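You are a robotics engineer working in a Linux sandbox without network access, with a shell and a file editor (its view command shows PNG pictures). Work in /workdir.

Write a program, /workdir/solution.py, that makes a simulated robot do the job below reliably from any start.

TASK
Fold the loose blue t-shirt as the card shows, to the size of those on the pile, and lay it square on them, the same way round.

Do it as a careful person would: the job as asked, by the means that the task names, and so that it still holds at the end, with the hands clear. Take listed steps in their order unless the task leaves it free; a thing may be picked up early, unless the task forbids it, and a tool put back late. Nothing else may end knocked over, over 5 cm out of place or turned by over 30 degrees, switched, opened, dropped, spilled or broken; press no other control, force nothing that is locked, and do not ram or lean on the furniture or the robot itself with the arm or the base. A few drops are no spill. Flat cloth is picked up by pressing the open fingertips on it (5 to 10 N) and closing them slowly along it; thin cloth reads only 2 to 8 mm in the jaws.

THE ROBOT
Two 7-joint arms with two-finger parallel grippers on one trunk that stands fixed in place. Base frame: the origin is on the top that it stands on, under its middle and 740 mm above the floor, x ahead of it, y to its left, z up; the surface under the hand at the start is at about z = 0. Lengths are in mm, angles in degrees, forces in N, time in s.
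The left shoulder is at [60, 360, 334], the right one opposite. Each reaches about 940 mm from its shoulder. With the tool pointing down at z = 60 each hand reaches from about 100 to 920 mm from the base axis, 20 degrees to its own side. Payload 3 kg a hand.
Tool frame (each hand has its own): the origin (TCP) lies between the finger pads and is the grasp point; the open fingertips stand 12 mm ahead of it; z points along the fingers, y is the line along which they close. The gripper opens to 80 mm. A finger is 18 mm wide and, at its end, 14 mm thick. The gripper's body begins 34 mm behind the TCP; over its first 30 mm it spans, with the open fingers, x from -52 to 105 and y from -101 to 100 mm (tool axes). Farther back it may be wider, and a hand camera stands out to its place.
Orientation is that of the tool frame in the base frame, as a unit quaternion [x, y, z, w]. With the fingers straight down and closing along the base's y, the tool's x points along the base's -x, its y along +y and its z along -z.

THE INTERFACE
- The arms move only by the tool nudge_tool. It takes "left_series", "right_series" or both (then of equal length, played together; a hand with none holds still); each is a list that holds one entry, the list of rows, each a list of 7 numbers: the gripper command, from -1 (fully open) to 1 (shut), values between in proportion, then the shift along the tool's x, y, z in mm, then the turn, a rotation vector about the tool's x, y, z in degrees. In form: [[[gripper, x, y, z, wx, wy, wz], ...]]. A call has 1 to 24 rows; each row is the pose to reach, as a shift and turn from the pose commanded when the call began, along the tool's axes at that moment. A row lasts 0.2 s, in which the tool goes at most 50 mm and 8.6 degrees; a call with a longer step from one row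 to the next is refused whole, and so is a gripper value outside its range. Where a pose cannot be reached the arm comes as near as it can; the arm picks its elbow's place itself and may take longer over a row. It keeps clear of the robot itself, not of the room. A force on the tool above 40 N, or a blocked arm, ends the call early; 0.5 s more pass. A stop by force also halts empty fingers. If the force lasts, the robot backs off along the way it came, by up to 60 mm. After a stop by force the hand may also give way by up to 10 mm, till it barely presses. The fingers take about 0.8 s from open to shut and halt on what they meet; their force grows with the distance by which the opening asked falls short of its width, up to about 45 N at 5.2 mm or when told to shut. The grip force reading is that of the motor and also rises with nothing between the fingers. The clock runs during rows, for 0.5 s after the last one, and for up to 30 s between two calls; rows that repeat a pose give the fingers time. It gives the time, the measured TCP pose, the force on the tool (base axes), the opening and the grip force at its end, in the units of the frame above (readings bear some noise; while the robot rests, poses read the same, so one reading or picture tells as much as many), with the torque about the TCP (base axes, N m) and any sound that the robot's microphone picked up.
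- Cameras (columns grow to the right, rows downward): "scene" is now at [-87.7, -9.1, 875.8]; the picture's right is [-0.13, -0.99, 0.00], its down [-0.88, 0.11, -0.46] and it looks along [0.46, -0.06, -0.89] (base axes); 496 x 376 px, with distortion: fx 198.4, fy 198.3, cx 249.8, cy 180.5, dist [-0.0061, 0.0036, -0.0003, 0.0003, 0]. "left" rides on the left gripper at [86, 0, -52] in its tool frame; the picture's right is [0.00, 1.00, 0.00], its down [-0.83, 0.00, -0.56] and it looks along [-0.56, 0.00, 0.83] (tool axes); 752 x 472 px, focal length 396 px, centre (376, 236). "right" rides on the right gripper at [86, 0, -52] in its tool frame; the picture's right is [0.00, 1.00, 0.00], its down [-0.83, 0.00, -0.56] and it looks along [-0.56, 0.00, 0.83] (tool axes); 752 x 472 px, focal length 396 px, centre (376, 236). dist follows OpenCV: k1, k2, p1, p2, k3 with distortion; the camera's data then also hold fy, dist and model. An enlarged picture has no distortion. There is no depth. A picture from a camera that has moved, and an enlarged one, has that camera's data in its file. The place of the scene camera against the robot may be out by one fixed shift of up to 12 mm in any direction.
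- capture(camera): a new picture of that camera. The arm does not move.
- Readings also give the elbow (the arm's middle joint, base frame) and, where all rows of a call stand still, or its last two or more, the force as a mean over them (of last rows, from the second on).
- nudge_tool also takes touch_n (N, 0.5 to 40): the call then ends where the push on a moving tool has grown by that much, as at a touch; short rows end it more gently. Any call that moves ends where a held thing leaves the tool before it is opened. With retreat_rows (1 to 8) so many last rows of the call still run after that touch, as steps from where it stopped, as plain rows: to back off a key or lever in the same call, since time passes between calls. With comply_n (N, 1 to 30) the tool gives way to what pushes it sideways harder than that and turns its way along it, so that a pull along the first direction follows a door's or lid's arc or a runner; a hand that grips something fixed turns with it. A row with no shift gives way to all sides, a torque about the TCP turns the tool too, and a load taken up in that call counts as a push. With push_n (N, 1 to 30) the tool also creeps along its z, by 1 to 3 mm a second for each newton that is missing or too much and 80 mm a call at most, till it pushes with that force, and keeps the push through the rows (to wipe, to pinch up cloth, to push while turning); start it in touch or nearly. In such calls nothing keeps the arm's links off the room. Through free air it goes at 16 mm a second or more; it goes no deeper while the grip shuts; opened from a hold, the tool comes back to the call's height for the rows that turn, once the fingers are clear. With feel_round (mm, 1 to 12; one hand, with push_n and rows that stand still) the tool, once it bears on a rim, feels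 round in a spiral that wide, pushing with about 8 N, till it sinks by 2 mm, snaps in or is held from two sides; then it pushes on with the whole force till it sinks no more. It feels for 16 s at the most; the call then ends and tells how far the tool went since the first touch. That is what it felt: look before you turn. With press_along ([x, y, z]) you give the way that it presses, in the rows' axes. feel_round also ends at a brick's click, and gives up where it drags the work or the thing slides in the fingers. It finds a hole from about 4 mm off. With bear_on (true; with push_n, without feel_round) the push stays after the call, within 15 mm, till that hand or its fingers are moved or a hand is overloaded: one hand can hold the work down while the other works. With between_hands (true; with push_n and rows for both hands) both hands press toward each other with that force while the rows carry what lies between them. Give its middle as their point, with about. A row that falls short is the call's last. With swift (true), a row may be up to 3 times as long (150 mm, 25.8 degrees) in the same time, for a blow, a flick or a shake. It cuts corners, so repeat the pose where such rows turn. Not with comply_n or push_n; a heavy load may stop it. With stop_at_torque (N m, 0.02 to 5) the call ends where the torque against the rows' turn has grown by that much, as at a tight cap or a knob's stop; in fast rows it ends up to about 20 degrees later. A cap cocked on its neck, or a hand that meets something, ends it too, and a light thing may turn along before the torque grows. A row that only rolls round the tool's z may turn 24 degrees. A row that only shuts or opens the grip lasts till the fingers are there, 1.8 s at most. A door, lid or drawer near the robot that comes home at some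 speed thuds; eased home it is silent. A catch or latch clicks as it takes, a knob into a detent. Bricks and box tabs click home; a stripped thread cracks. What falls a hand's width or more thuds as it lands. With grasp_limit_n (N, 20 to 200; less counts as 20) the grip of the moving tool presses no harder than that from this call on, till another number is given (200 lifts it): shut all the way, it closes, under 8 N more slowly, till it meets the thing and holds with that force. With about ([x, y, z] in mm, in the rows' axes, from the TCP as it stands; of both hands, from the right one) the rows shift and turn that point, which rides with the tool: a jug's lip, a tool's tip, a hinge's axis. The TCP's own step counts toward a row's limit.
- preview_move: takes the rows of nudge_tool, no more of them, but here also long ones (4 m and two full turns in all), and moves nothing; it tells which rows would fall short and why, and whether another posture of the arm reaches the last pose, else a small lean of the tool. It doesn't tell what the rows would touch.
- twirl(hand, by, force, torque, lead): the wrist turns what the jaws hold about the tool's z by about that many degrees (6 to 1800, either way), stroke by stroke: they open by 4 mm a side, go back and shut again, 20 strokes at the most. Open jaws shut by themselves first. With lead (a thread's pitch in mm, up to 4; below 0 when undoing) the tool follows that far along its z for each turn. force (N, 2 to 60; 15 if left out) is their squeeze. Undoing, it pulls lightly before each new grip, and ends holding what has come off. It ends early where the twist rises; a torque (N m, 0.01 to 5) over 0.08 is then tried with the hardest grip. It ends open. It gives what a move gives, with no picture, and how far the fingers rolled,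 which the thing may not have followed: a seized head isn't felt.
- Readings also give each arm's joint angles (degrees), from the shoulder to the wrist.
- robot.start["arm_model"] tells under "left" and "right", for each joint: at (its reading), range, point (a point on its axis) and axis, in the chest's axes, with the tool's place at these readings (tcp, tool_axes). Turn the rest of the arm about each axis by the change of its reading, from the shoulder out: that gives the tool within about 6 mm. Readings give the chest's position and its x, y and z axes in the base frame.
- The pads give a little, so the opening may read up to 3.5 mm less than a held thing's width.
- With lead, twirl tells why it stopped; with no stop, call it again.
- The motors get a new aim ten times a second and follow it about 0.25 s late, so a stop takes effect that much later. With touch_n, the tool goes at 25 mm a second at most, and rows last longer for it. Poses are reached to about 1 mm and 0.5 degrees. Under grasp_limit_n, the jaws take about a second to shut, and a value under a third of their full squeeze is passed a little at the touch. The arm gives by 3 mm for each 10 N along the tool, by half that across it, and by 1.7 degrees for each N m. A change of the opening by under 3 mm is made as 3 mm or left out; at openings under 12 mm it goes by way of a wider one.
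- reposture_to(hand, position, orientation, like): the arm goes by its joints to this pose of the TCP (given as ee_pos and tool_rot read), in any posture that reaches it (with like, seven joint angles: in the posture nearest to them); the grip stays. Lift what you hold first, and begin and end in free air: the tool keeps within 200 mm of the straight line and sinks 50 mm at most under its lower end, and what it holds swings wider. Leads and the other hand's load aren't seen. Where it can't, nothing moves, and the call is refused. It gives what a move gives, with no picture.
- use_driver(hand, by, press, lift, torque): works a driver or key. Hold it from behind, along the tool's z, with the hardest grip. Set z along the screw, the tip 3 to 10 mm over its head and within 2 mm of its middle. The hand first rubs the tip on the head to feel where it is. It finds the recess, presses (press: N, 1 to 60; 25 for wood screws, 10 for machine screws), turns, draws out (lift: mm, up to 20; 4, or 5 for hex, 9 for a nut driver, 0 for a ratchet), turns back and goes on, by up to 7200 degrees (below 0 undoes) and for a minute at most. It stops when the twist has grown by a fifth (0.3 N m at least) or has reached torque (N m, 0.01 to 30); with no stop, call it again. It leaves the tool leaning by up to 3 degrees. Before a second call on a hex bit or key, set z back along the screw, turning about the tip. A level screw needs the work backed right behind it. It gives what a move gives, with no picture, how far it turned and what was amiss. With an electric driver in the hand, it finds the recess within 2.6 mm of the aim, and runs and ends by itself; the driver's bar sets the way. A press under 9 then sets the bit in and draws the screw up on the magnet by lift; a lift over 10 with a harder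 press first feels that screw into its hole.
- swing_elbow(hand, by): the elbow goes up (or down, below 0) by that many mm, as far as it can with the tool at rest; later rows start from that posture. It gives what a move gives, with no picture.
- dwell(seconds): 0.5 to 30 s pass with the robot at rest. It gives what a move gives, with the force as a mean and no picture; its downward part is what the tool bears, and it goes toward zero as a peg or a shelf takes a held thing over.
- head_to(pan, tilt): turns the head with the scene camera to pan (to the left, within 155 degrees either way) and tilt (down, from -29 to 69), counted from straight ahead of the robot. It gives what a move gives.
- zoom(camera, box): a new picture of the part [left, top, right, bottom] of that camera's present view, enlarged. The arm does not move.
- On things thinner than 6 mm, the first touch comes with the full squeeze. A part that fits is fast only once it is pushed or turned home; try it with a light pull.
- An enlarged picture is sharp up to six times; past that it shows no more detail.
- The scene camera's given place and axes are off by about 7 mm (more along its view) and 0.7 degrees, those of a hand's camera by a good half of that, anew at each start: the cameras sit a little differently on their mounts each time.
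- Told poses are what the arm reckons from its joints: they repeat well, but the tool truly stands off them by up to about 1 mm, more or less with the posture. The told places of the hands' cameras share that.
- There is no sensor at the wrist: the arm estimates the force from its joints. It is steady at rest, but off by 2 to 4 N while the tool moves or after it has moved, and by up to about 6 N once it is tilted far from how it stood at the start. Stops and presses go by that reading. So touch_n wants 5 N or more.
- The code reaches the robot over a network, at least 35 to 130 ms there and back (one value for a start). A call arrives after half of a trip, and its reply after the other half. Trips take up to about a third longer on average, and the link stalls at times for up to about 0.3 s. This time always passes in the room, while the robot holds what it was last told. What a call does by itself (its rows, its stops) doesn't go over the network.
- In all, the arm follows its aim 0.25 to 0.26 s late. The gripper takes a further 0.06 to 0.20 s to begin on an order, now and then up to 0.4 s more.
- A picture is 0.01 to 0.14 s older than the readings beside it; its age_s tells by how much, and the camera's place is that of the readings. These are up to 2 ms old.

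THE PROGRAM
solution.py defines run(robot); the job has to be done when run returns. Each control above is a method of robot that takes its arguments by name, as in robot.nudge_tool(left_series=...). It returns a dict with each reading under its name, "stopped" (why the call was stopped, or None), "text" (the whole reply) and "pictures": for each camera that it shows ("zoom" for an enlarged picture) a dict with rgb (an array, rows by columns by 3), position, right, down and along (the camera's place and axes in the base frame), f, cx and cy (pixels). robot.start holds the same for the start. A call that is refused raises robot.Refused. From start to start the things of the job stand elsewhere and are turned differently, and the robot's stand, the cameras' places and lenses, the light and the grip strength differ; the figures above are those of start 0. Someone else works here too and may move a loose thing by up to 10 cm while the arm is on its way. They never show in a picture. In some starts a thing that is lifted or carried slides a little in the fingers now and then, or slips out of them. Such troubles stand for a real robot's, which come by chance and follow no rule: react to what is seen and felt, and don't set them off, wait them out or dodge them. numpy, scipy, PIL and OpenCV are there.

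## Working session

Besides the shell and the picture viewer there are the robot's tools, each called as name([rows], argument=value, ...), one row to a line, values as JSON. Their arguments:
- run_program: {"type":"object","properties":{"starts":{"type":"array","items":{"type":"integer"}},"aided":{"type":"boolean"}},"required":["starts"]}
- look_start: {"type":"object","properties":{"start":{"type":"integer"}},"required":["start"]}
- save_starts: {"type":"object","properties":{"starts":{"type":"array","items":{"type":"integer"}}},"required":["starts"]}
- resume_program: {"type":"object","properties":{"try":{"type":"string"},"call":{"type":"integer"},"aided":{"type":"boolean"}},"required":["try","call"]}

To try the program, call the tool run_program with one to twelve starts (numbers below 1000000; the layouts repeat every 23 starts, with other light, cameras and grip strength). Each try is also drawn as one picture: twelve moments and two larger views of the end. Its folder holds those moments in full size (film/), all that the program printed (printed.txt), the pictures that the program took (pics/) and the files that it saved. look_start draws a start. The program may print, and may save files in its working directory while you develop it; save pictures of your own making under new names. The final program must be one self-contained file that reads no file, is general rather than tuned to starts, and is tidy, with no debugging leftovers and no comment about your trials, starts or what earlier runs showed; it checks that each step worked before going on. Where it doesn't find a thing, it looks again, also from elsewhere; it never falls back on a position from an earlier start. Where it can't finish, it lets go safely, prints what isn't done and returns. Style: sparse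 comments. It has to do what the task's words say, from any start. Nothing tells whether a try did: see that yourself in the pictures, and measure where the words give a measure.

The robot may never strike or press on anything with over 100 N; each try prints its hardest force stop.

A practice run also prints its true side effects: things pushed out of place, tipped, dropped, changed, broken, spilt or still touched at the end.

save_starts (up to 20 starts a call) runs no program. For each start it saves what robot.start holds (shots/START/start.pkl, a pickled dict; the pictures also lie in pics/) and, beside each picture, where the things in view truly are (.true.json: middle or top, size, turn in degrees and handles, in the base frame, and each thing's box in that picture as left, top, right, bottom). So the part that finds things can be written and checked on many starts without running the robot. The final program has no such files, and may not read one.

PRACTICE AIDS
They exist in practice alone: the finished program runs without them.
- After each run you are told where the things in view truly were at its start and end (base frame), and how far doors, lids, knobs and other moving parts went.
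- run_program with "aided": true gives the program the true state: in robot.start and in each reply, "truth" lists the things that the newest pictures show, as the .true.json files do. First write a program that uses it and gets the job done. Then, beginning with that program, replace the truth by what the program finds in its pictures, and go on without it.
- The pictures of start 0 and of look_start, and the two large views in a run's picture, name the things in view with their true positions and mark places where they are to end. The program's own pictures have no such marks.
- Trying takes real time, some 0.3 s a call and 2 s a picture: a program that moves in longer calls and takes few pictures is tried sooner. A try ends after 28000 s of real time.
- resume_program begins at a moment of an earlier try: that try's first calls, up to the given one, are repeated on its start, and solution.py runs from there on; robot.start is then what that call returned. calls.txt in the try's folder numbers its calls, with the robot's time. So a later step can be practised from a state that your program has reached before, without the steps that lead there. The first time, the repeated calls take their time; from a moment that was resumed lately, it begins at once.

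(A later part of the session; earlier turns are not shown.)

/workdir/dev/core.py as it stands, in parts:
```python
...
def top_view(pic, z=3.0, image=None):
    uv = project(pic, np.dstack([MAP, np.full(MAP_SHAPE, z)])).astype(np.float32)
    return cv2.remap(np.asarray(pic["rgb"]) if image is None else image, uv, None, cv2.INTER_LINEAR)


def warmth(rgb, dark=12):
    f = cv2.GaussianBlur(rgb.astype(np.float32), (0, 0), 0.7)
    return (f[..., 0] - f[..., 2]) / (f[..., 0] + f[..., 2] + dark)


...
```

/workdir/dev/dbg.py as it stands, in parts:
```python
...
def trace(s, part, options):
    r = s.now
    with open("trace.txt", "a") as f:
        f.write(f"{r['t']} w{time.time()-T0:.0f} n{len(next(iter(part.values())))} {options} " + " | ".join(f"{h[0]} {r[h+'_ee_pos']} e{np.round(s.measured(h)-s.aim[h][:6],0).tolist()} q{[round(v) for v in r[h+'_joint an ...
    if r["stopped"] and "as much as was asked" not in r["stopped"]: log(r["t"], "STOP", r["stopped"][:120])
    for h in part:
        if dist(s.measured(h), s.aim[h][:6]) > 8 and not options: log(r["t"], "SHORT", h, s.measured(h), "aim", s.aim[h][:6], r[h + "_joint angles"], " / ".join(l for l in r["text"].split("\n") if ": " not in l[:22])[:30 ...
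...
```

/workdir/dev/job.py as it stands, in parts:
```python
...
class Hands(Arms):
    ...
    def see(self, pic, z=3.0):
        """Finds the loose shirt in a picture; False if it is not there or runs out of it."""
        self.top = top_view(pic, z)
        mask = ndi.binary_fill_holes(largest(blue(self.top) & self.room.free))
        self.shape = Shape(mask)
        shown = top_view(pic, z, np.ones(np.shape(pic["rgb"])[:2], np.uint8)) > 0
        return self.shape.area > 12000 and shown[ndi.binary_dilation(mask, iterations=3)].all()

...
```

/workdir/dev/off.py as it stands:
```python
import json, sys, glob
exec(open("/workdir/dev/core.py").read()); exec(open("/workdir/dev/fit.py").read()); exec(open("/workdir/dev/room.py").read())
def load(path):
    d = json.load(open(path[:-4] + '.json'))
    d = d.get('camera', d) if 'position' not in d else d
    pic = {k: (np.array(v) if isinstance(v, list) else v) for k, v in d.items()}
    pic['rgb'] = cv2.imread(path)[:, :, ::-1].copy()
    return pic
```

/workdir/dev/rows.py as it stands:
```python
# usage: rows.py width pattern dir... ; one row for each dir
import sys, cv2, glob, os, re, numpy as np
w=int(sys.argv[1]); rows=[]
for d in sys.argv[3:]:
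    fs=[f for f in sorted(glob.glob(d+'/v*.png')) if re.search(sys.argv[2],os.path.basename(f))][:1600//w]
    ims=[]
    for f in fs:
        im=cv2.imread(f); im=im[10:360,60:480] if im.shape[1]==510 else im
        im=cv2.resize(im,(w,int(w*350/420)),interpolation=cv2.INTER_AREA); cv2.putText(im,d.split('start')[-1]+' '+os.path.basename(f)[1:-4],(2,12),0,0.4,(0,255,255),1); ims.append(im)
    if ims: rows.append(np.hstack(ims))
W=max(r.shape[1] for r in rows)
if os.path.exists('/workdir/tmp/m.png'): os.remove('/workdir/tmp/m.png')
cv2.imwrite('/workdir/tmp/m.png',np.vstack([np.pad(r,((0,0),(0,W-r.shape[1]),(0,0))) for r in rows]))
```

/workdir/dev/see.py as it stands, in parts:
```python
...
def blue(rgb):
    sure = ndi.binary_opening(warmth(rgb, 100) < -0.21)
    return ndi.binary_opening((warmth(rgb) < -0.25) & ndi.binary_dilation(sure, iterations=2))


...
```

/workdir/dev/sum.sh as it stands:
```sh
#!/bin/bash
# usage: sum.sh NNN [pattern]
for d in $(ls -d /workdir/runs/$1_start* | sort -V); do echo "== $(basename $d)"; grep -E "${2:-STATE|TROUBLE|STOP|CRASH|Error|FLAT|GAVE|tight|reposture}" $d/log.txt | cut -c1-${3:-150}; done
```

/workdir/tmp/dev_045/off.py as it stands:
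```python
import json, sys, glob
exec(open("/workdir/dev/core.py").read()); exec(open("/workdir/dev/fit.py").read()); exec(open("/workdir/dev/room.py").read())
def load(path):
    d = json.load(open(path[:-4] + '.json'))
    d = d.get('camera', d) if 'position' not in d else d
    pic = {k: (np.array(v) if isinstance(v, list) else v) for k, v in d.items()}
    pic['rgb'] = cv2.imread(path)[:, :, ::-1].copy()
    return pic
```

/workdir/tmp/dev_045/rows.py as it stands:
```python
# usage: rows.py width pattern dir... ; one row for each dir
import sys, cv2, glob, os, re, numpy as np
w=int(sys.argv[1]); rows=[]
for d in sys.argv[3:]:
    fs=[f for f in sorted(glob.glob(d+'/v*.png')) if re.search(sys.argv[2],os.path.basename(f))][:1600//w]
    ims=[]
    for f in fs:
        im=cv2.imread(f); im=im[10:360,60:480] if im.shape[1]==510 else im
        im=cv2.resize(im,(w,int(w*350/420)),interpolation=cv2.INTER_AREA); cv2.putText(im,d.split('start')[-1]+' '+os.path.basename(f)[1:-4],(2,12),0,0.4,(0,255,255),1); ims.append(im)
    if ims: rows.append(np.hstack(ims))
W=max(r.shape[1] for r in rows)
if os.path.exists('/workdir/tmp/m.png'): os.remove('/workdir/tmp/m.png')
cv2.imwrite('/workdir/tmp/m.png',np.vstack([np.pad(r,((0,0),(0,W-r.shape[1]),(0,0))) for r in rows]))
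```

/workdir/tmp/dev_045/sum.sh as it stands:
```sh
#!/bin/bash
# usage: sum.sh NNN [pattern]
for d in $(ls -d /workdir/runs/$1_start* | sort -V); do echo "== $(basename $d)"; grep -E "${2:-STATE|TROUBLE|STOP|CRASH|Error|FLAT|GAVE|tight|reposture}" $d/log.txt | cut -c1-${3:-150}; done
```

```bash
cd /workdir; dev/sum.sh 053 "TROUBLE|STOP|CRASH|GAVE|  flat|PACK|END|PUSH|  over" 150; python dev/rows.py 160 "_s[1-9]|side|pack" $(ls -d runs/053_start* | sort -V)
```

```text
== 053_start23
  flat 81.83 3.11 -12.35 142.98 27.79
  flat 7.44 2.41 6.57 -13.91 -0.11
187.4 TROUBLE the cloth is not in the fingers
PACK [188.0, 496.0] 0.95
209.2 TROUBLE the cloth is not in the fingers
PACK [187.9, 494.2] 0.95
232.1 TROUBLE the cloth is not in the fingers
PACK [188.0, 494.0] 0.95
GAVE UP the last fold did not come out neat
== 053_start26
  flat 25.46 2.6 5.64 110.88 -4.16
  flat 7.18 2.15 -1.75 -17.1 -0.24
340.9 TROUBLE a move fell short
PACK [198.0, 434.0] 0.93
GAVE UP the last fold did not come out neat
== 053_start29
152.3 TROUBLE the cloth is not in the fingers
GAVE UP the shirt does not come to lie flat
== 053_start30
  flat 68.38 4.28 33.96 41.14 -0.25
  flat 7.94 2.68 4.1 -13.39 0.35
PACK [200.5, 243.8] 0.95
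235.0 END tow [[-91, -112], [-103, 117], [87, 134], [91, -94]] top 105.0 [([102.0, -571.0, 52.0], 14.0)]
  over [-6, 4, 9, -4]
PUSH [0, 1] 9.47 -48.41 [212.3, -498.1] [12.9, -24.0] -17.73
== 053_start32
  flat 33.89 4.65 -5.46 114.05 18.24
  flat 9.14 1.84 10.59 -9.49 -0.83
163.6 STOP stopped in row 3 (right hand): the force on the tool passed its limit at 40 N (the readings are from after the stop); th
163.6 TROUBLE a move fell short
165.8 STOP stopped in row 3 (left hand): the arm was blocked (arm near the other arm); the commanded pose is now the measured one
168.9 STOP stopped in row 4 (left hand): the arm was blocked (arm near the other arm); the commanded pose is now the measured one
PACK [192.0, 248.0] 0.75
280.8 END tow [[-106, 123], [75, 138], [79, -106], [-90, -120]] top 95.0 [([32.0, -621.0, 52.0], -6.0)]
  over [-6, 13, 14, 5]
PUSH [0, 1] 13.64 -47.13 [162.6, -589.9] [-5.4, -36.0] 11.53
301.3 END push0 [[-106, 123], [76, 138], [79, -106], [-90, -120]] top 95.0 [([32.0, -621.0, 52.0], -6.0)]
  over [-6, 13, 14, 4]
PUSH [0, 1] 13.64 -44.41 [162.4, -592.6] [-5.4, -36.0] 12.22
321.8 END push1 [[-106, 123], [75, 138], [79, -106], [-90, -120]] top 95.0 [([32.0, -621.0, 52.0], -6.0)]
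== 053_start34
  flat 72.32 4.8 1.41 37.5 0.83
  flat 8.88 2.67 9.73 -12.29 0.08
PACK [196.4, 244.2] 0.94
232.7 END tow [[-88, 114], [104, 114], [93, -118], [-85, -109]] top 96.0 [([121.0, -580.0, 52.0], -13.0)]
  over [-5, -4, -3, 4]
== 053_start35
  flat 133.95 2.46 -2.41 1.25 2.25
  flat 6.61 2.47 3.14 -15.02 0.07
190.5 TROUBLE the cloth is not in the fingers
PACK [188.0, 494.0] 0.94
214.6 TROUBLE the cloth is not in the fingers
PACK [188.0, 494.0] 0.94
PACK [198.0, 238.0] 0.95
297.9 END tow [[-74, 127], [110, 120], [82, -115], [-80, -108]] top 104.0 [([52.0, -650.0, 52.0], -19.0)]
  over [3, -6, 7, -6]
== 053_start37
  flat 81.7 2.04 -31.63 41.36 -2.96
  flat 8.12 1.65 6.7 -14.7 -0.17
174.7 TROUBLE a move fell short
CRASH )
== 053_start38
  flat 179.19 3.89 2.1 0.52 -0.34
  flat 7.78 0.6 -2.31 -13.82 0.59
PACK [194.5, 246.6] 0.75
256.5 END tow [[-99, -125], [-100, 122], [89, 121], [76, -115]] top 103.0 [([104.0, -620.0, 52.0], 9.0)]
  over [-7, 3, -1, 10]
PUSH [0, -1] 9.63 -55.0 [-8.2, -688.4] [-172.3, -12.0] 14.51
286.5 END push0 [[-100, -125], [-100, 122], [89, 121], [76, -115]] top 103.0 [([104.0, -620.0, 52.0], 9.0)]
  over [-7, 3, 0, 9]
PUSH [0, -1] 9.43 -55.0 [-8.2, -688.4] [-172.3, -12.0] 14.51
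316.5 END push1 [[-100, -125], [-100, 122], [89, 121], [76, -115]] top 103.0 [([104.0, -620.0, 52.0], 9.0)]
== 053_start39
  flat 59.86 1.72 3.35 32.19 -1.01
  flat 6.42 1.78 3.87 -17.45 0.16
PACK [200.1, 248.3] 0.96
GAVE UP the cloth is not where it was
== 053_start41
  flat 152.19 2.94 4.0 9.64 -12.22
  flat 8.02 2.64 7.58 -13.2 0.46
186.7 TROUBLE the cloth is not in the fingers
PACK [186.8, 492.4] 0.95
208.4 TROUBLE the cloth is not in the fingers
PACK [189.9, 489.1] 0.93
231.7 TROUBLE the cloth is not in the fingers
PACK [189.9, 489.1] 0.94
GAVE UP the last fold did not come out neat
== 053_start45
  flat 64.74 2.46 15.51 37.57 -4.31
  flat 8.54 2.46 8.14 -12.09 -0.7
PACK [207.6, 245.0] 0.97
242.9 END tow [[-94, -110], [-120, 122], [71, 150], [90, -92]] top 102.0 [([258.0, -662.0, 52.0], 9.0)]
  over [-6, 16, 19, -4]
PUSH [0, 1] 18.58 -55.0 [370.4, -592.5] [7.8, 0.0] 28.64
264.8 END push0 [[-94, -110], [-120, 122], [74, 146], [90, -92]] top 102.0 [([258.0, -662.0, 52.0], 9.0)]
  over [-7, 16, 15, -4]
PUSH [-1, 0] 16.4 -51.48 [322.4, -762.6] [-82.2, 0.0] 65.8
289.2 END push1 [[-95, -110], [-121, 119], [74, 146], [91, -92]] top 102.0 [([258.0, -662.0, 52.0], 9.0)]
```

View /workdir/tmp/m.png

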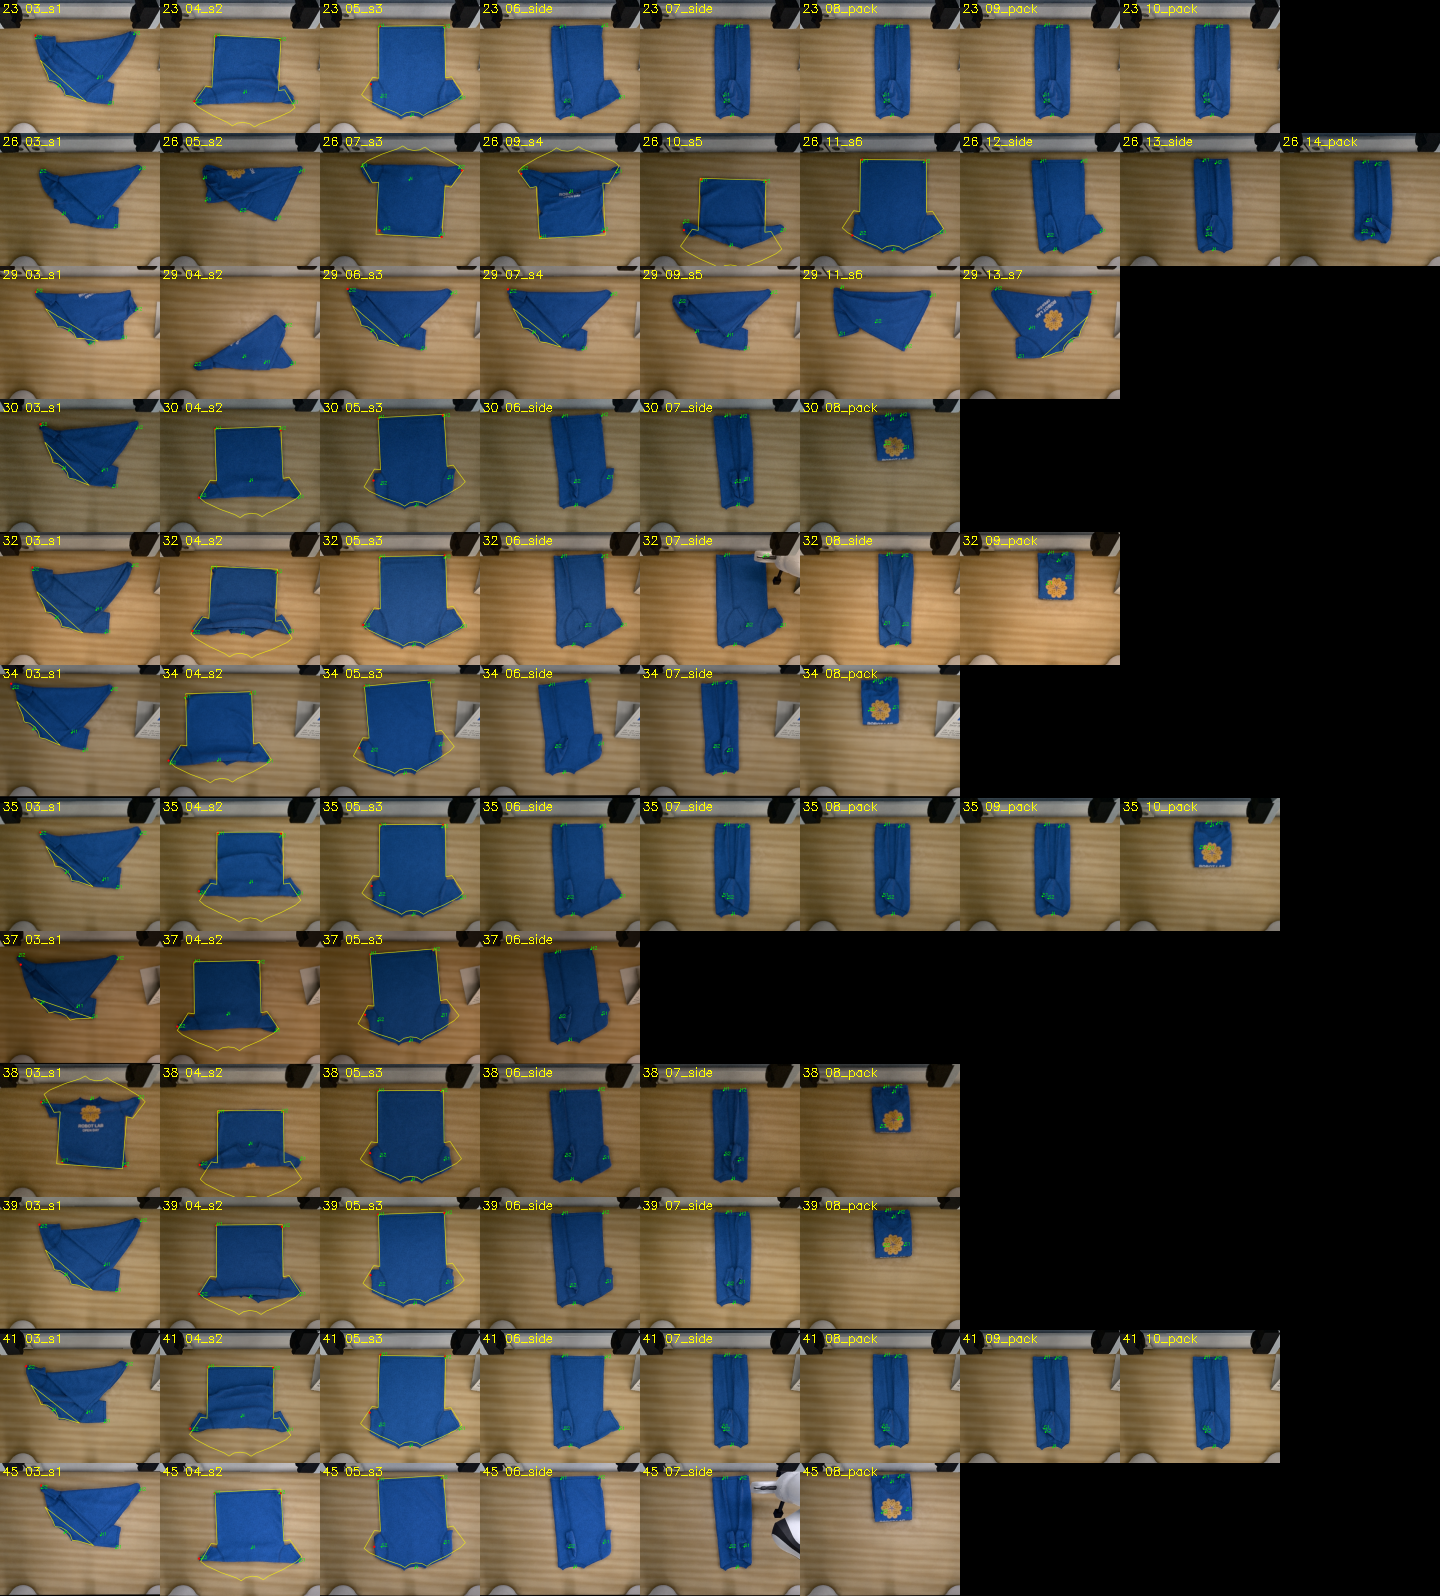

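```bash
cd /workdir; python dev/big.py 6 120 740 -270 290 0.47 3 runs/053_start{23,30,32,34,35,37,38,39,41,45}/k05_s3.pkl runs/053_start26/k11_s6.pkl; cp tmp/m.png tmp/a.png;  Z=1 python dev/ends.py 3 tow $(ls -d runs/053_start* | sort -V); python -c "
import cv2,numpy as np
a,b=cv2.imread('tmp/a.png'),cv2.imread('tmp/m.png'); W=max(a.shape[1],b.shape[1]); cv2.imwrite('tmp/m.png',np.vstack([np.pad(i,((0,0),(0,W-i.shape[1]),(0,0))) for i in (a,b)]))"
cat > dev/tr.sh <<'E'
#!/bin/bash
# usage: tr.sh run t0 t1
awk -v a=$2 -v b=$3 '$1>=a && $1<=b' /workdir/runs/$1/trace.txt | sed -E 's/ w[0-9]+ n/ n/; s/ g[0-9.]+ F\[[^],]*,[^],]*, / F[/g; s/, /,/g; s/\.[0-9],/,/g; s/\.[0-9]\]/]/g; s/-0([],])/0\1/g; s/ e\[0,0,0,0,0,0\]//g; s/\{\} //' | cut -c1-220
E
chmod +x dev/tr.sh; dev/tr.sh 053_start23 178 188; grep -B9 -m1 "TROUBLE" runs/053_start23/log.txt | cut -c1-200; dev/tr.sh 053_start26 331 341; grep -m1 SHORT runs/053_start26/log.txt | cut -c1-330
```

```text
178.1 n22 l [224,76,99] q[130,-24,-87,169,24,14,-114] w40.2 F[1] | r [235,-87,100] e[-1,0,0,0,0,0] q[125,-39,-102,168,-36,18,-75] w39.4 F[2]
183.9 n2 l [173,73,39] q[164,-37,-109,167,53,-6,-139] w40.2 F[0] | r [188,-80,40] e[0,-1,0,0,0,0] q[120,19,-56,162,97,44,-162] w39.4 F[0]
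184.9 n3 {'touch_n': 16} l [173,73,35] e[0,0,17,0,0,0] q[165,-39,-111,167,53,-7,-140] w40.2 F[0] | r [189,-79,28] e[0,0,11,0,0,0] q[118,23,-54,161,100,46,-164] w39.4 F[0]
185.7 n4 {'touch_n': 12} l [173,73,34] e[-1,0,17,0,0,0] q[164,-38,-113,169,37,-8,-127] w40.2 F[0]
186.4 n1 {'touch_n': 12} r [188,-79,28] e[0,0,11,0,0,0] q[118,23,-54,161,100,46,-164] w39.4 F[0]
187.4 n2 l [173,73,34] q[164,-38,-113,169,37,-8,-127] w0.0 F[0] | r [188,-80,28] e[0,0,11,0,0,0] q[118,23,-54,161,100,46,-164] w0.0 F[1]
  take right [185.8, -87.1] [135.2, 30.0] 4.03
  swing left [130, -24, -87, 169, 24, 14, -114] [205, 403, 623] [127, -11, -76, 166, 56, 23, -136] [149, 344, 648] [-0.1, -0.2, 0.0, -0.1, -0.0, -0.1]
  swing right [125, -39, -102, 168, -36, 18, -75] [249, -489, 567] [117, -8, -68, 165, 57, 27, -139] [134, -337, 651] [-0.7, -0.2, 0.8, -0.1, -0.0, -0.0]
  fine left [-4.0, 0.0] [-0.8, -3.2]
  take left [173.5, 73.6] [-134.8, 30.0] 4.39
  fine right [-2.0, 2.0] [3.3, 7.3]
  take right [189.1, -79.8] [135.2, 30.0] 6.56
187.4 SHORT right [188.7, -80.1, 28.6, 135.1, 29.9, 0.1] aim [189.1, -79.8, 17.8, 135.2, 30.0, 0.0] [118.5, 22.9, -53.8, 160.7, 99.6, 46.3, -163.7] left joints allow a turn about the tool's z of: [100
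  pinch 187.4 {'left': ([173.3, 73.9, 34.4], 0.0, 0.2), 'right': ([188.7, -80.1, 28.6], 0.0, 1.1)}
187.4 TROUBLE the cloth is not in the fingers
332.3 n22 l [219,68,100] e[-1,0,0,0,0,0] q[127,-8,-72,165,65,25,-139] w39.5 F[0] | r [227,-101,100] q[-8,-8,59,166,70,40,-150] w40.0 F[0]
334.6 n2 l [172,68,39] e[0,0,-1,0,0,0] q[128,21,-58,162,103,44,-159] w39.5 F[-1] | r [181,-91,39] q[-3,20,61,164,82,12,-163] w40.0 F[0]
336.6 n3 {'touch_n': 16} l [172,69,18] e[0,0,1,0,0,0] q[140,42,-65,162,112,63,-157] w39.5 F[5] | r [181,-91,18] e[0,0,1,0,0,0] q[-1,30,57,160,87,5,-173] w40.0 F[4]
338.0 n2 l [172,68,18] e[0,0,1,0,0,0] q[139,42,-65,161,112,64,-157] w2.5 F[3] | r [182,-90,18] e[1,1,1,0,0,0] q[-2,29,57,160,86,6,-172] w3.0 F[3]
340.9 n15 l [290,73,80] e[-317,-13,48,-59,-12,0] q[151,92,-80,161,117,96,-111] w2.5 F[-1] | r [308,-86,82] e[-303,-13,51,57,-12,0] q[2,8,50,160,63,9,-116] w3.0 F[0]
340.9 SHORT left [290.9, 73.7, 80.1, -101.6, 18.1, 0.1] aim [607.4, 87.1, 32.0, -42.6, 30.0, 0.0] [150.7, 92.5, -80.4, 160.7, 116.7, 95.7, -111.2] left hand out of reach, approached as far as the arm can: row 5 (row 5: the arm would meet the robot's body; short by 10.0 mm and 2.0 degrees) / left joints allow a turn about the too
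```

View /workdir/tmp/m.png

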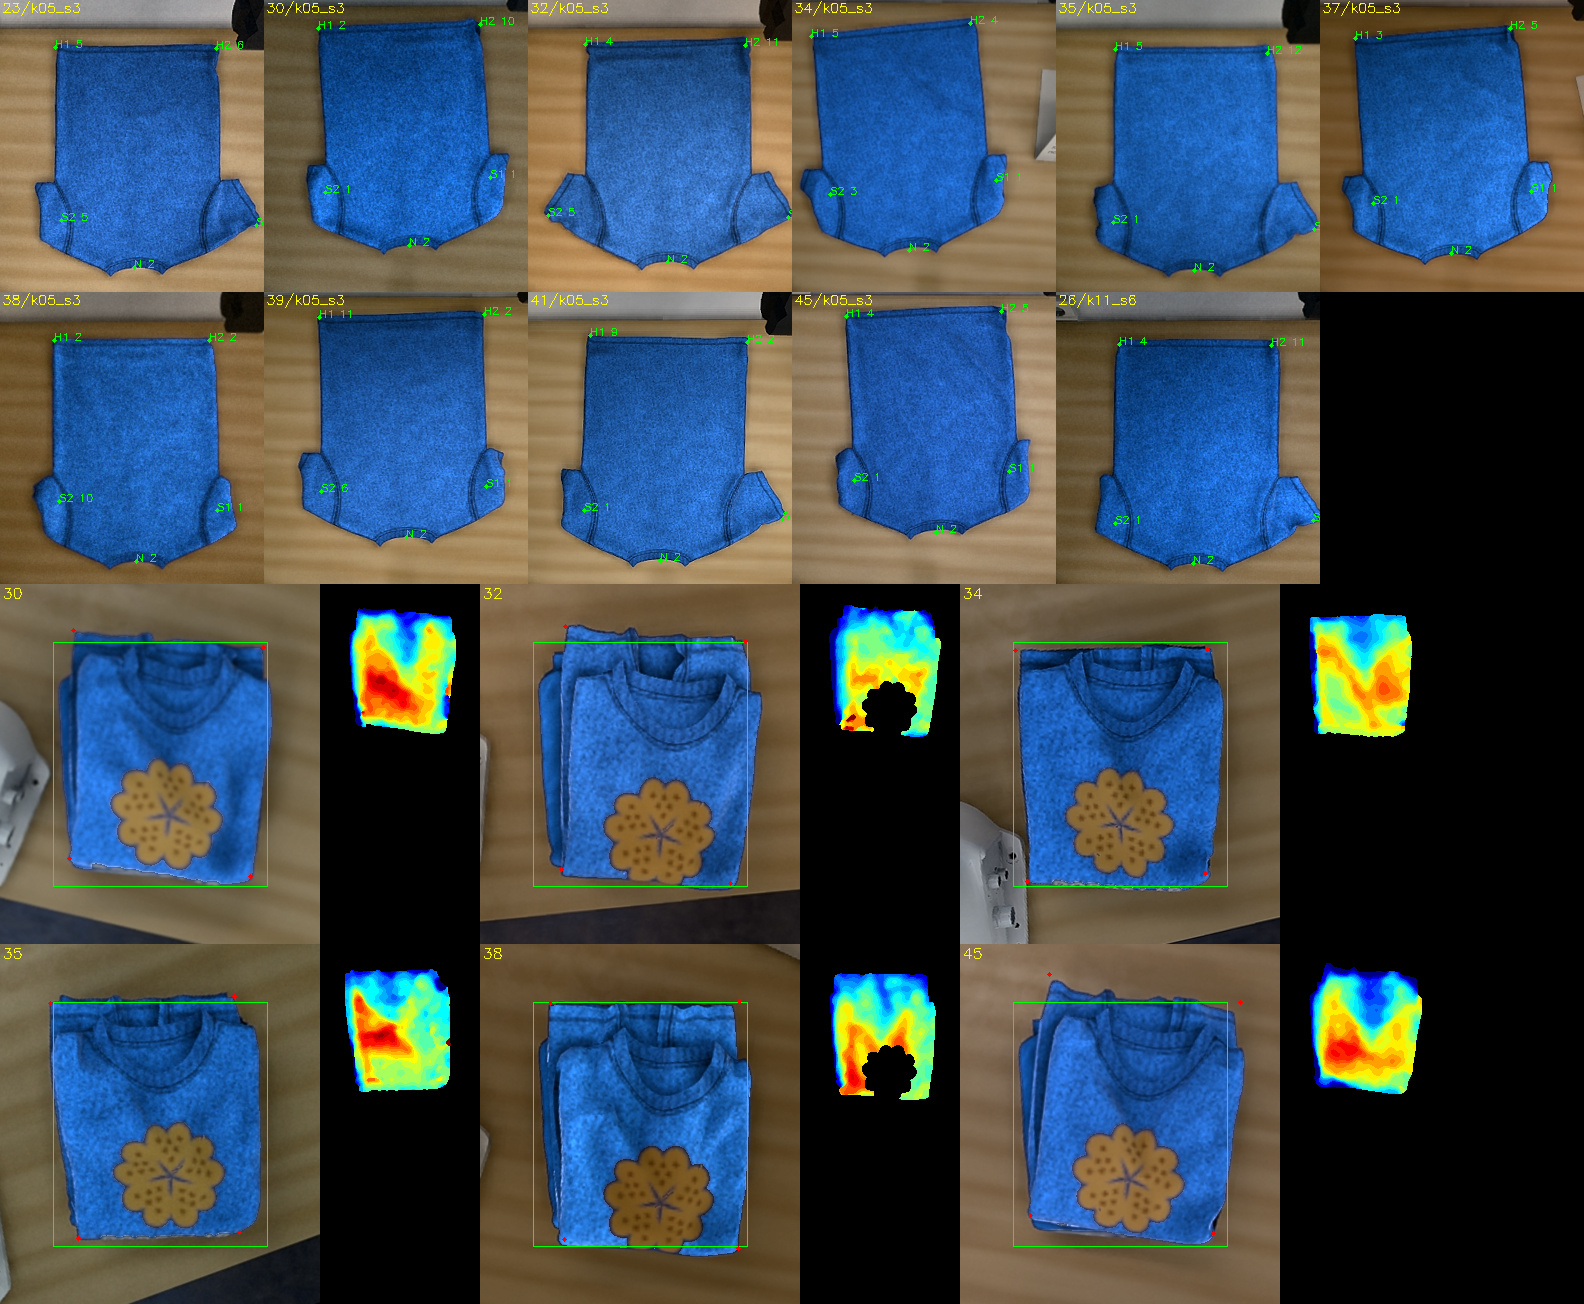

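```bash
cd /workdir; echo 32; dev/tr.sh 053_start32 150 170; grep -B7 -m1 "STOP" runs/053_start32/log.txt | cut -c1-150; echo 37; dev/tr.sh 053_start37 158 176;  grep -E "SHORT|swing" runs/053_start37/log.txt | tail -3| cut -c1-260; tail -4 runs/053_start37/log.txt | cut -c1-200; echo 39; tail -5 runs/053_start39/log.txt | cut -c1-200; dev/tr.sh 053_start39 228 240; echo 45; dev/tr.sh 053_start45 160 175
```

```text
32
150.4 n3 {'touch_n': 16} l [300,-252,14] e[0,0,2,0,0,0] q[66,46,3,99,-4,34,71] w35.6 F[3]
152.5 n2 l [301,-252,15] e[1,0,2,0,0,0] q[66,46,3,99,-4,35,71] w3.1 F[4]
155.4 n8 r [647,-149,100] e[-1,0,0,0,0,0] q[25,29,-9,124,-34,5,52] w36.0 F[0]
156.6 n2 r [659,-147,38] e[0,1,1,0,0,0] q[42,44,-27,119,-36,-9,64] w36.0 F[0]
158.1 n3 {'touch_n': 16} r [659,-148,17] e[0,0,1,0,0,0] q[42,47,-28,118,-35,-11,64] w36.0 F[3]
159.7 n2 r [659,-147,17] e[0,1,1,0,0,0] q[42,47,-28,118,-35,-12,64] w1.9 F[2]
163.6 n14 l [301,-237,27] e[0,-274,-1,0,0,0] q[94,48,-27,102,34,38,47] w3.1 F[0] | r [661,-136,18] e[2,-57,-10,-1,-4,1] q[46,49,-30,118,-32,-14,64] w1.9 F[0]
164.8 n3 l [300,-237,75] e[-1,0,-2,0,0,0] q[96,42,-30,104,30,42,49] w40.0 F[0] | r [661,-137,67] e[0,0,-1,0,0,0] q[46,41,-30,121,-33,-8,62] w40.0 F[-1]
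165.8 n12 l [300,-237,93] e[-1,-368,-286,0,0,0] q[96,40,-31,104,29,44,50] w80.0 F[-1] | r [634,-135,89] e[208,1,-290,0,0,0] q[52,36,-34,127,-33,-9,62] w72.5 F[0]
168.9 n14 l [315,-197,164] e[-81,-267,-456,0,23,0] q[96,28,-34,111,24,49,49] w80.0 F[0] | r [598,-173,135] e[238,246,-294,-1,28,0] q[-3,20,17,130,-78,12,87] w80.0 F[0]
  fine left [2.0, 2.0] [3.4, 2.1]
  take left [300.9, -252.7] [-0.1, 0.0] 56.0
  pinch 152.5 {'left': ([301.5, -252.8, 15.1], 3.1, 4.1)}
  take right [648.2, -149.7] [-0.1, 24.0] 9.21
  fine right [-6.0, -6.0] [11.4, 1.3]
  take right [659.5, -148.4] [-0.1, 30.0] 4.48
  pinch 159.7 {'right': ([659.7, -147.8, 17.1], 1.9, 2.9)}
163.6 STOP stopped in row 3 (right hand): the force on the tool passed its limit at 40 N (the readings are from after the stop); th
37
159.7 n11 l [368,-184,99] q[40,34,22,110,-19,40,76] w36.1 F[0]
161.0 n2 l [372,-188,35] q[42,42,18,107,-22,35,78] w36.1 F[0]
162.5 n3 {'touch_n': 16} l [372,-188,15] e[1,0,2,0,0,0] q[43,45,17,105,-22,33,78] w36.1 F[4]
164.4 n2 l [373,-188,15] e[1,0,2,0,0,0] q[43,45,17,105,-22,33,78] w4.1 F[5]
167.4 n8 r [667,-92,99] e[1,0,0,0,0,0] q[42,37,-19,105,16,35,10] w36.4 F[1]
170.0 n2 r [676,-93,37] e[0,1,0,0,0,0] q[36,44,-12,109,5,11,20] w36.4 F[0]
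171.6 n3 {'touch_n': 16} r [677,-94,17] e[1,1,2,0,0,0] q[36,46,-11,108,5,10,20] w36.4 F[5]
173.5 n2 r [677,-93,17] e[1,1,2,0,0,0] q[35,46,-11,108,5,10,20] w3.6 F[4]
174.7 n12 l [369,-142,51] e[12,-182,23,0,0,0] q[39,35,19,117,-21,31,76] w4.1 F[0] | r [675,-74,30] e[4,-57,3,0,6,0] q[38,45,-12,107,5,12,22] w3.5 F[0]
175.8 n3 l [369,-143,65] e[0,0,-36,0,0,0] q[38,34,19,117,-20,32,76] w40.0 F[-1] | r [674,-75,56] e[-1,0,-25,0,0,0] q[39,42,-13,109,4,14,22] w39.5 F[0]
178.9 SHORT right [655.9, -75.4, 109.7, 4.0, 18.0, -0.2] aim [470.0, -130.0, 380.0, 3.8, 18.0, 0.0] [50.9, 35.1, -24.1, 114.3, 16.3, 17.7, 13.8] left hand out of reach, approached as far as the arm can: row 2 (row 2: the arm would meet the other arm; short by 
180.3 SHORT left [370.5, -138.3, 111.5, 3.9, -0.3, 0.1] aim [440.0, 70.0, 620.0, 0.0, -27.0, 0.0] [109.7, 41.5, -54.0, 116.0, 47.1, 47.7, 31.8] left hand out of reach, approached as far as the arm can: row 1 (row 1: the arm would meet the other arm; short by 3
180.3 SHORT right [631.0, -102.8, 136.2, 3.8, 16.6, -0.3] aim [360.0, -420.0, 430.0, 0.0, 0.0, 0.0] [52.7, 27.6, -26.9, 121.6, 14.2, 19.0, 13.6] left hand out of reach, approached as far as the arm can: row 1 (row 1: the arm would meet the other arm; short by 
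Refused: it found no way there; nothing moved

39
room 732.0 [436.8, -374.2] -4.44
pile [112.9, -587.3] 1.47 60.0 [([110.0, -585.0, 52.0], 2.0)]
  take right [488.0, -87.4] [-43.6, 0.0] 56.0
  fine right [120.0, 6.0] [93.4, -9.2]
GAVE UP the cloth is not where it was
231.1 n9 r [330,-329,400] q[-49,-71,35,150,33,95,13] w80.0 F[2]
233.5 repost right [329,-329,400] q[7,-54,0,153,0,81,52]
236.3 n11 r [487,-87,99] q[15,18,17,136,-11,28,84] w44.0 F[2]
45
162.0 n8 l [309,-38,28] e[0,0,1,0,0,0] q[37,26,17,140,-27,17,80] w3.7 F[0] | r [694,-54,27] e[-1,-1,0,0,0,0] q[46,51,-21,106,1,0,34] w3.3 F[1]
163.6 n3 l [309,-38,73] q[32,19,23,142,-20,21,75] w25.7 F[0] | r [694,-53,72] e[-1,0,0,0,-1,0] q[48,45,-22,108,0,3,33] w26.3 F[-1]
165.1 n10 l [309,-38,99] e[0,-168,-280,0,0,0] q[29,14,27,143,-16,25,71] w25.7 F[0] | r [660,-54,109] e[184,76,-270,0,0,0] q[52,37,-25,117,-8,3,40] w26.3 F[0]
166.3 n13 l [332,-19,187] e[-114,-90,-432,2,23,0] q[21,1,33,141,5,41,52] w80.0 F[-1] | r [585,-144,189] e[225,275,-240,2,23,0] q[50,11,-28,137,-13,12,34] w80.0 F[0]
169.7 repost left [445,70,620] q[17,13,16,58,15,132,41]
175.0 n22 l [284,56,100] q[63,4,-15,155,64,35,-142] w40.0 F[-1] | r [301,-95,101] e[0,2,2,0,0,0] q[54,3,-14,156,54,39,-146] w40.0 F[2]
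```

```bash
cd /workdir; ls runs/053_start39/pics | tail -3; cat > tmp/t30.py <<'E'
exec(open('/workdir/dev/off.py').read()); exec(open('/workdir/dev/see.py').read())
f=sorted(glob.glob('runs/053_start39/pics/*right.png'))[-1]; pic=load(f); top=top_view(pic,6)
m=blue(top); w=warmth(top)>0.1
a=np.hstack([top[60:260,300:500,::-1],np.dstack([m*255,w*255,m*0]).astype(np.uint8)[60:260,300:500]])
cv2.imwrite('tmp/m.png',np.hstack([cv2.resize(pic['rgb'][:,:,::-1],(637,400)),cv2.resize(a,None,fx=2,fy=2)]))
E
python tmp/t30.py; grep -E "fine right" runs/053_start{30,32,34,35,38,45}/log.txt | awk -F: '{a[$1]=$2} END{for(k in a)print k,a[k]}'; grep -vE "^  (hem|take|swing)|truth" runs/053_start29/log.txt | cut -c1-140 | head -50
```

```text
150_right.png
155_right.json
155_right.png
runs/053_start30/log.txt   fine right [-2.0, -8.0] [0.8, -4.6]
runs/053_start45/log.txt   fine right [-6.0, -4.0] [-2.3, -3.2]
runs/053_start35/log.txt   fine right [-6.0, -4.0] [-2.4, -1.6]
runs/053_start34/log.txt   fine right [-8.0, -8.0] [-6.0, -2.0]
runs/053_start32/log.txt   fine right [4.0, 0.0] [-1.2, -2.7]
runs/053_start38/log.txt   fine right [12.0, -2.0] [2.6, -4.3]
room 730.0 [391.0, -328.0] -4.9
  shoulders []
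10.6 STATE 0 area 0.21 up None body None frame None sleeves False
OPEN_OUT [236.0, -28.0] [0.1, 1.0]
  fine left [10.0, 6.0] [11.8, 2.7]
  pinch 21.9 {'left': ([246.9, -41.5, 20.6], 2.5, 1.4)}
  fine right [0.0, -8.0] [18.6, -24.7]
  pinch 44.8 {'right': ([307.1, -41.2, 20.1], 3.0, 5.1)}
  span 487.9
  shoulders [0.75, 0.62, 0.0, 0.75]
63.4 STATE 1 area 0.56 up False body None frame 328 sleeves True
SLEEVES [[644.2, 292.8], [402.4, -169.2]]
  fine left [6.0, -2.0] [4.8, -5.3]
  fine right [-4.0, -2.0] [-2.8, -2.6]
  pinch 72.6 {'left': ([643.1, 273.1, 18.6], 3.0, 7.3), 'right': ([406.6, -158.7, 14.6], 3.0, 7.5)}
  span 490.61
  shoulders []
91.4 STATE 2 area 0.43 up None body None frame None sleeves False
OPEN_OUT [252.0, 304.0] [-0.0, 1.0]
  fine left [6.0, -8.0] [14.3, -5.2]
  pinch 100.2 {'left': ([268.3, 281.9, 19.7], 4.5, 13.5)}
  fine right [6.0, -10.0] [5.1, -9.1]
  pinch 121.2 {'right': ([397.5, -99.5, 15.0], 2.5, 4.5)}
  span 500
  shoulders [0.79, 0.54, 0.01, 0.3, 0.79, 0.73]
142.7 STATE 3 area 0.63 up False body None frame 319 sleeves True
SLEEVES [[659.7, 335.9], [343.6, -65.0]]
  fine left [12.0, -2.0] [23.3, -22.3]
  fine right [4.0, -2.0] [4.3, -2.3]
  pinch 152.3 {'left': ([674.5, 302.6, 16.4], 0.0, 2.2), 'right': ([357.2, -56.0, 14.6], 3.2, 3.5)}
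152.3 TROUBLE the cloth is not in the fingers
  shoulders [0.82, 0.47, 0.33, 0.82, 0.73]
163.3 STATE 4 area 0.63 up False body None frame 321 sleeves True
OPEN_OUT [657.7, 334.0] [0.6, 0.8]
  fine left [8.0, -2.0] [14.4, -18.8]
  pinch 172.3 {'left': ([662.4, 302.3, 17.9], 1.5, 3.1)}
  fine right [2.0, -8.0] [4.6, -10.0]
  pinch 193.4 {'right': ([280.1, -30.2, 15.3], 3.2, 5.4)}
  span 493.72
  shoulders [0.69, 0.52, 0.5, 0.69]
211.1 STATE 5 area 0.59 up None body None frame None sleeves False
OPEN_OUT [376.0, 164.0] [-0.8, 0.6]
  fine left [2.0, 0.0] [1.0, 0.6]
  pinch 220.2 {'left': ([389.6, 154.5, 15.3], 2.8, 4.0)}
  fine right [4.0, -8.0] [-0.8, -4.5]
  pinch 239.7 {'right': ([342.6, -52.4, 15.0], 3.0, 4.8)}
  span 483.52
  shoulders []
258.2 STATE 6 area 0.66 up None body None frame None sleeves False
OPEN_OUT [334.0, -64.0] [-1.0, -0.3]
```

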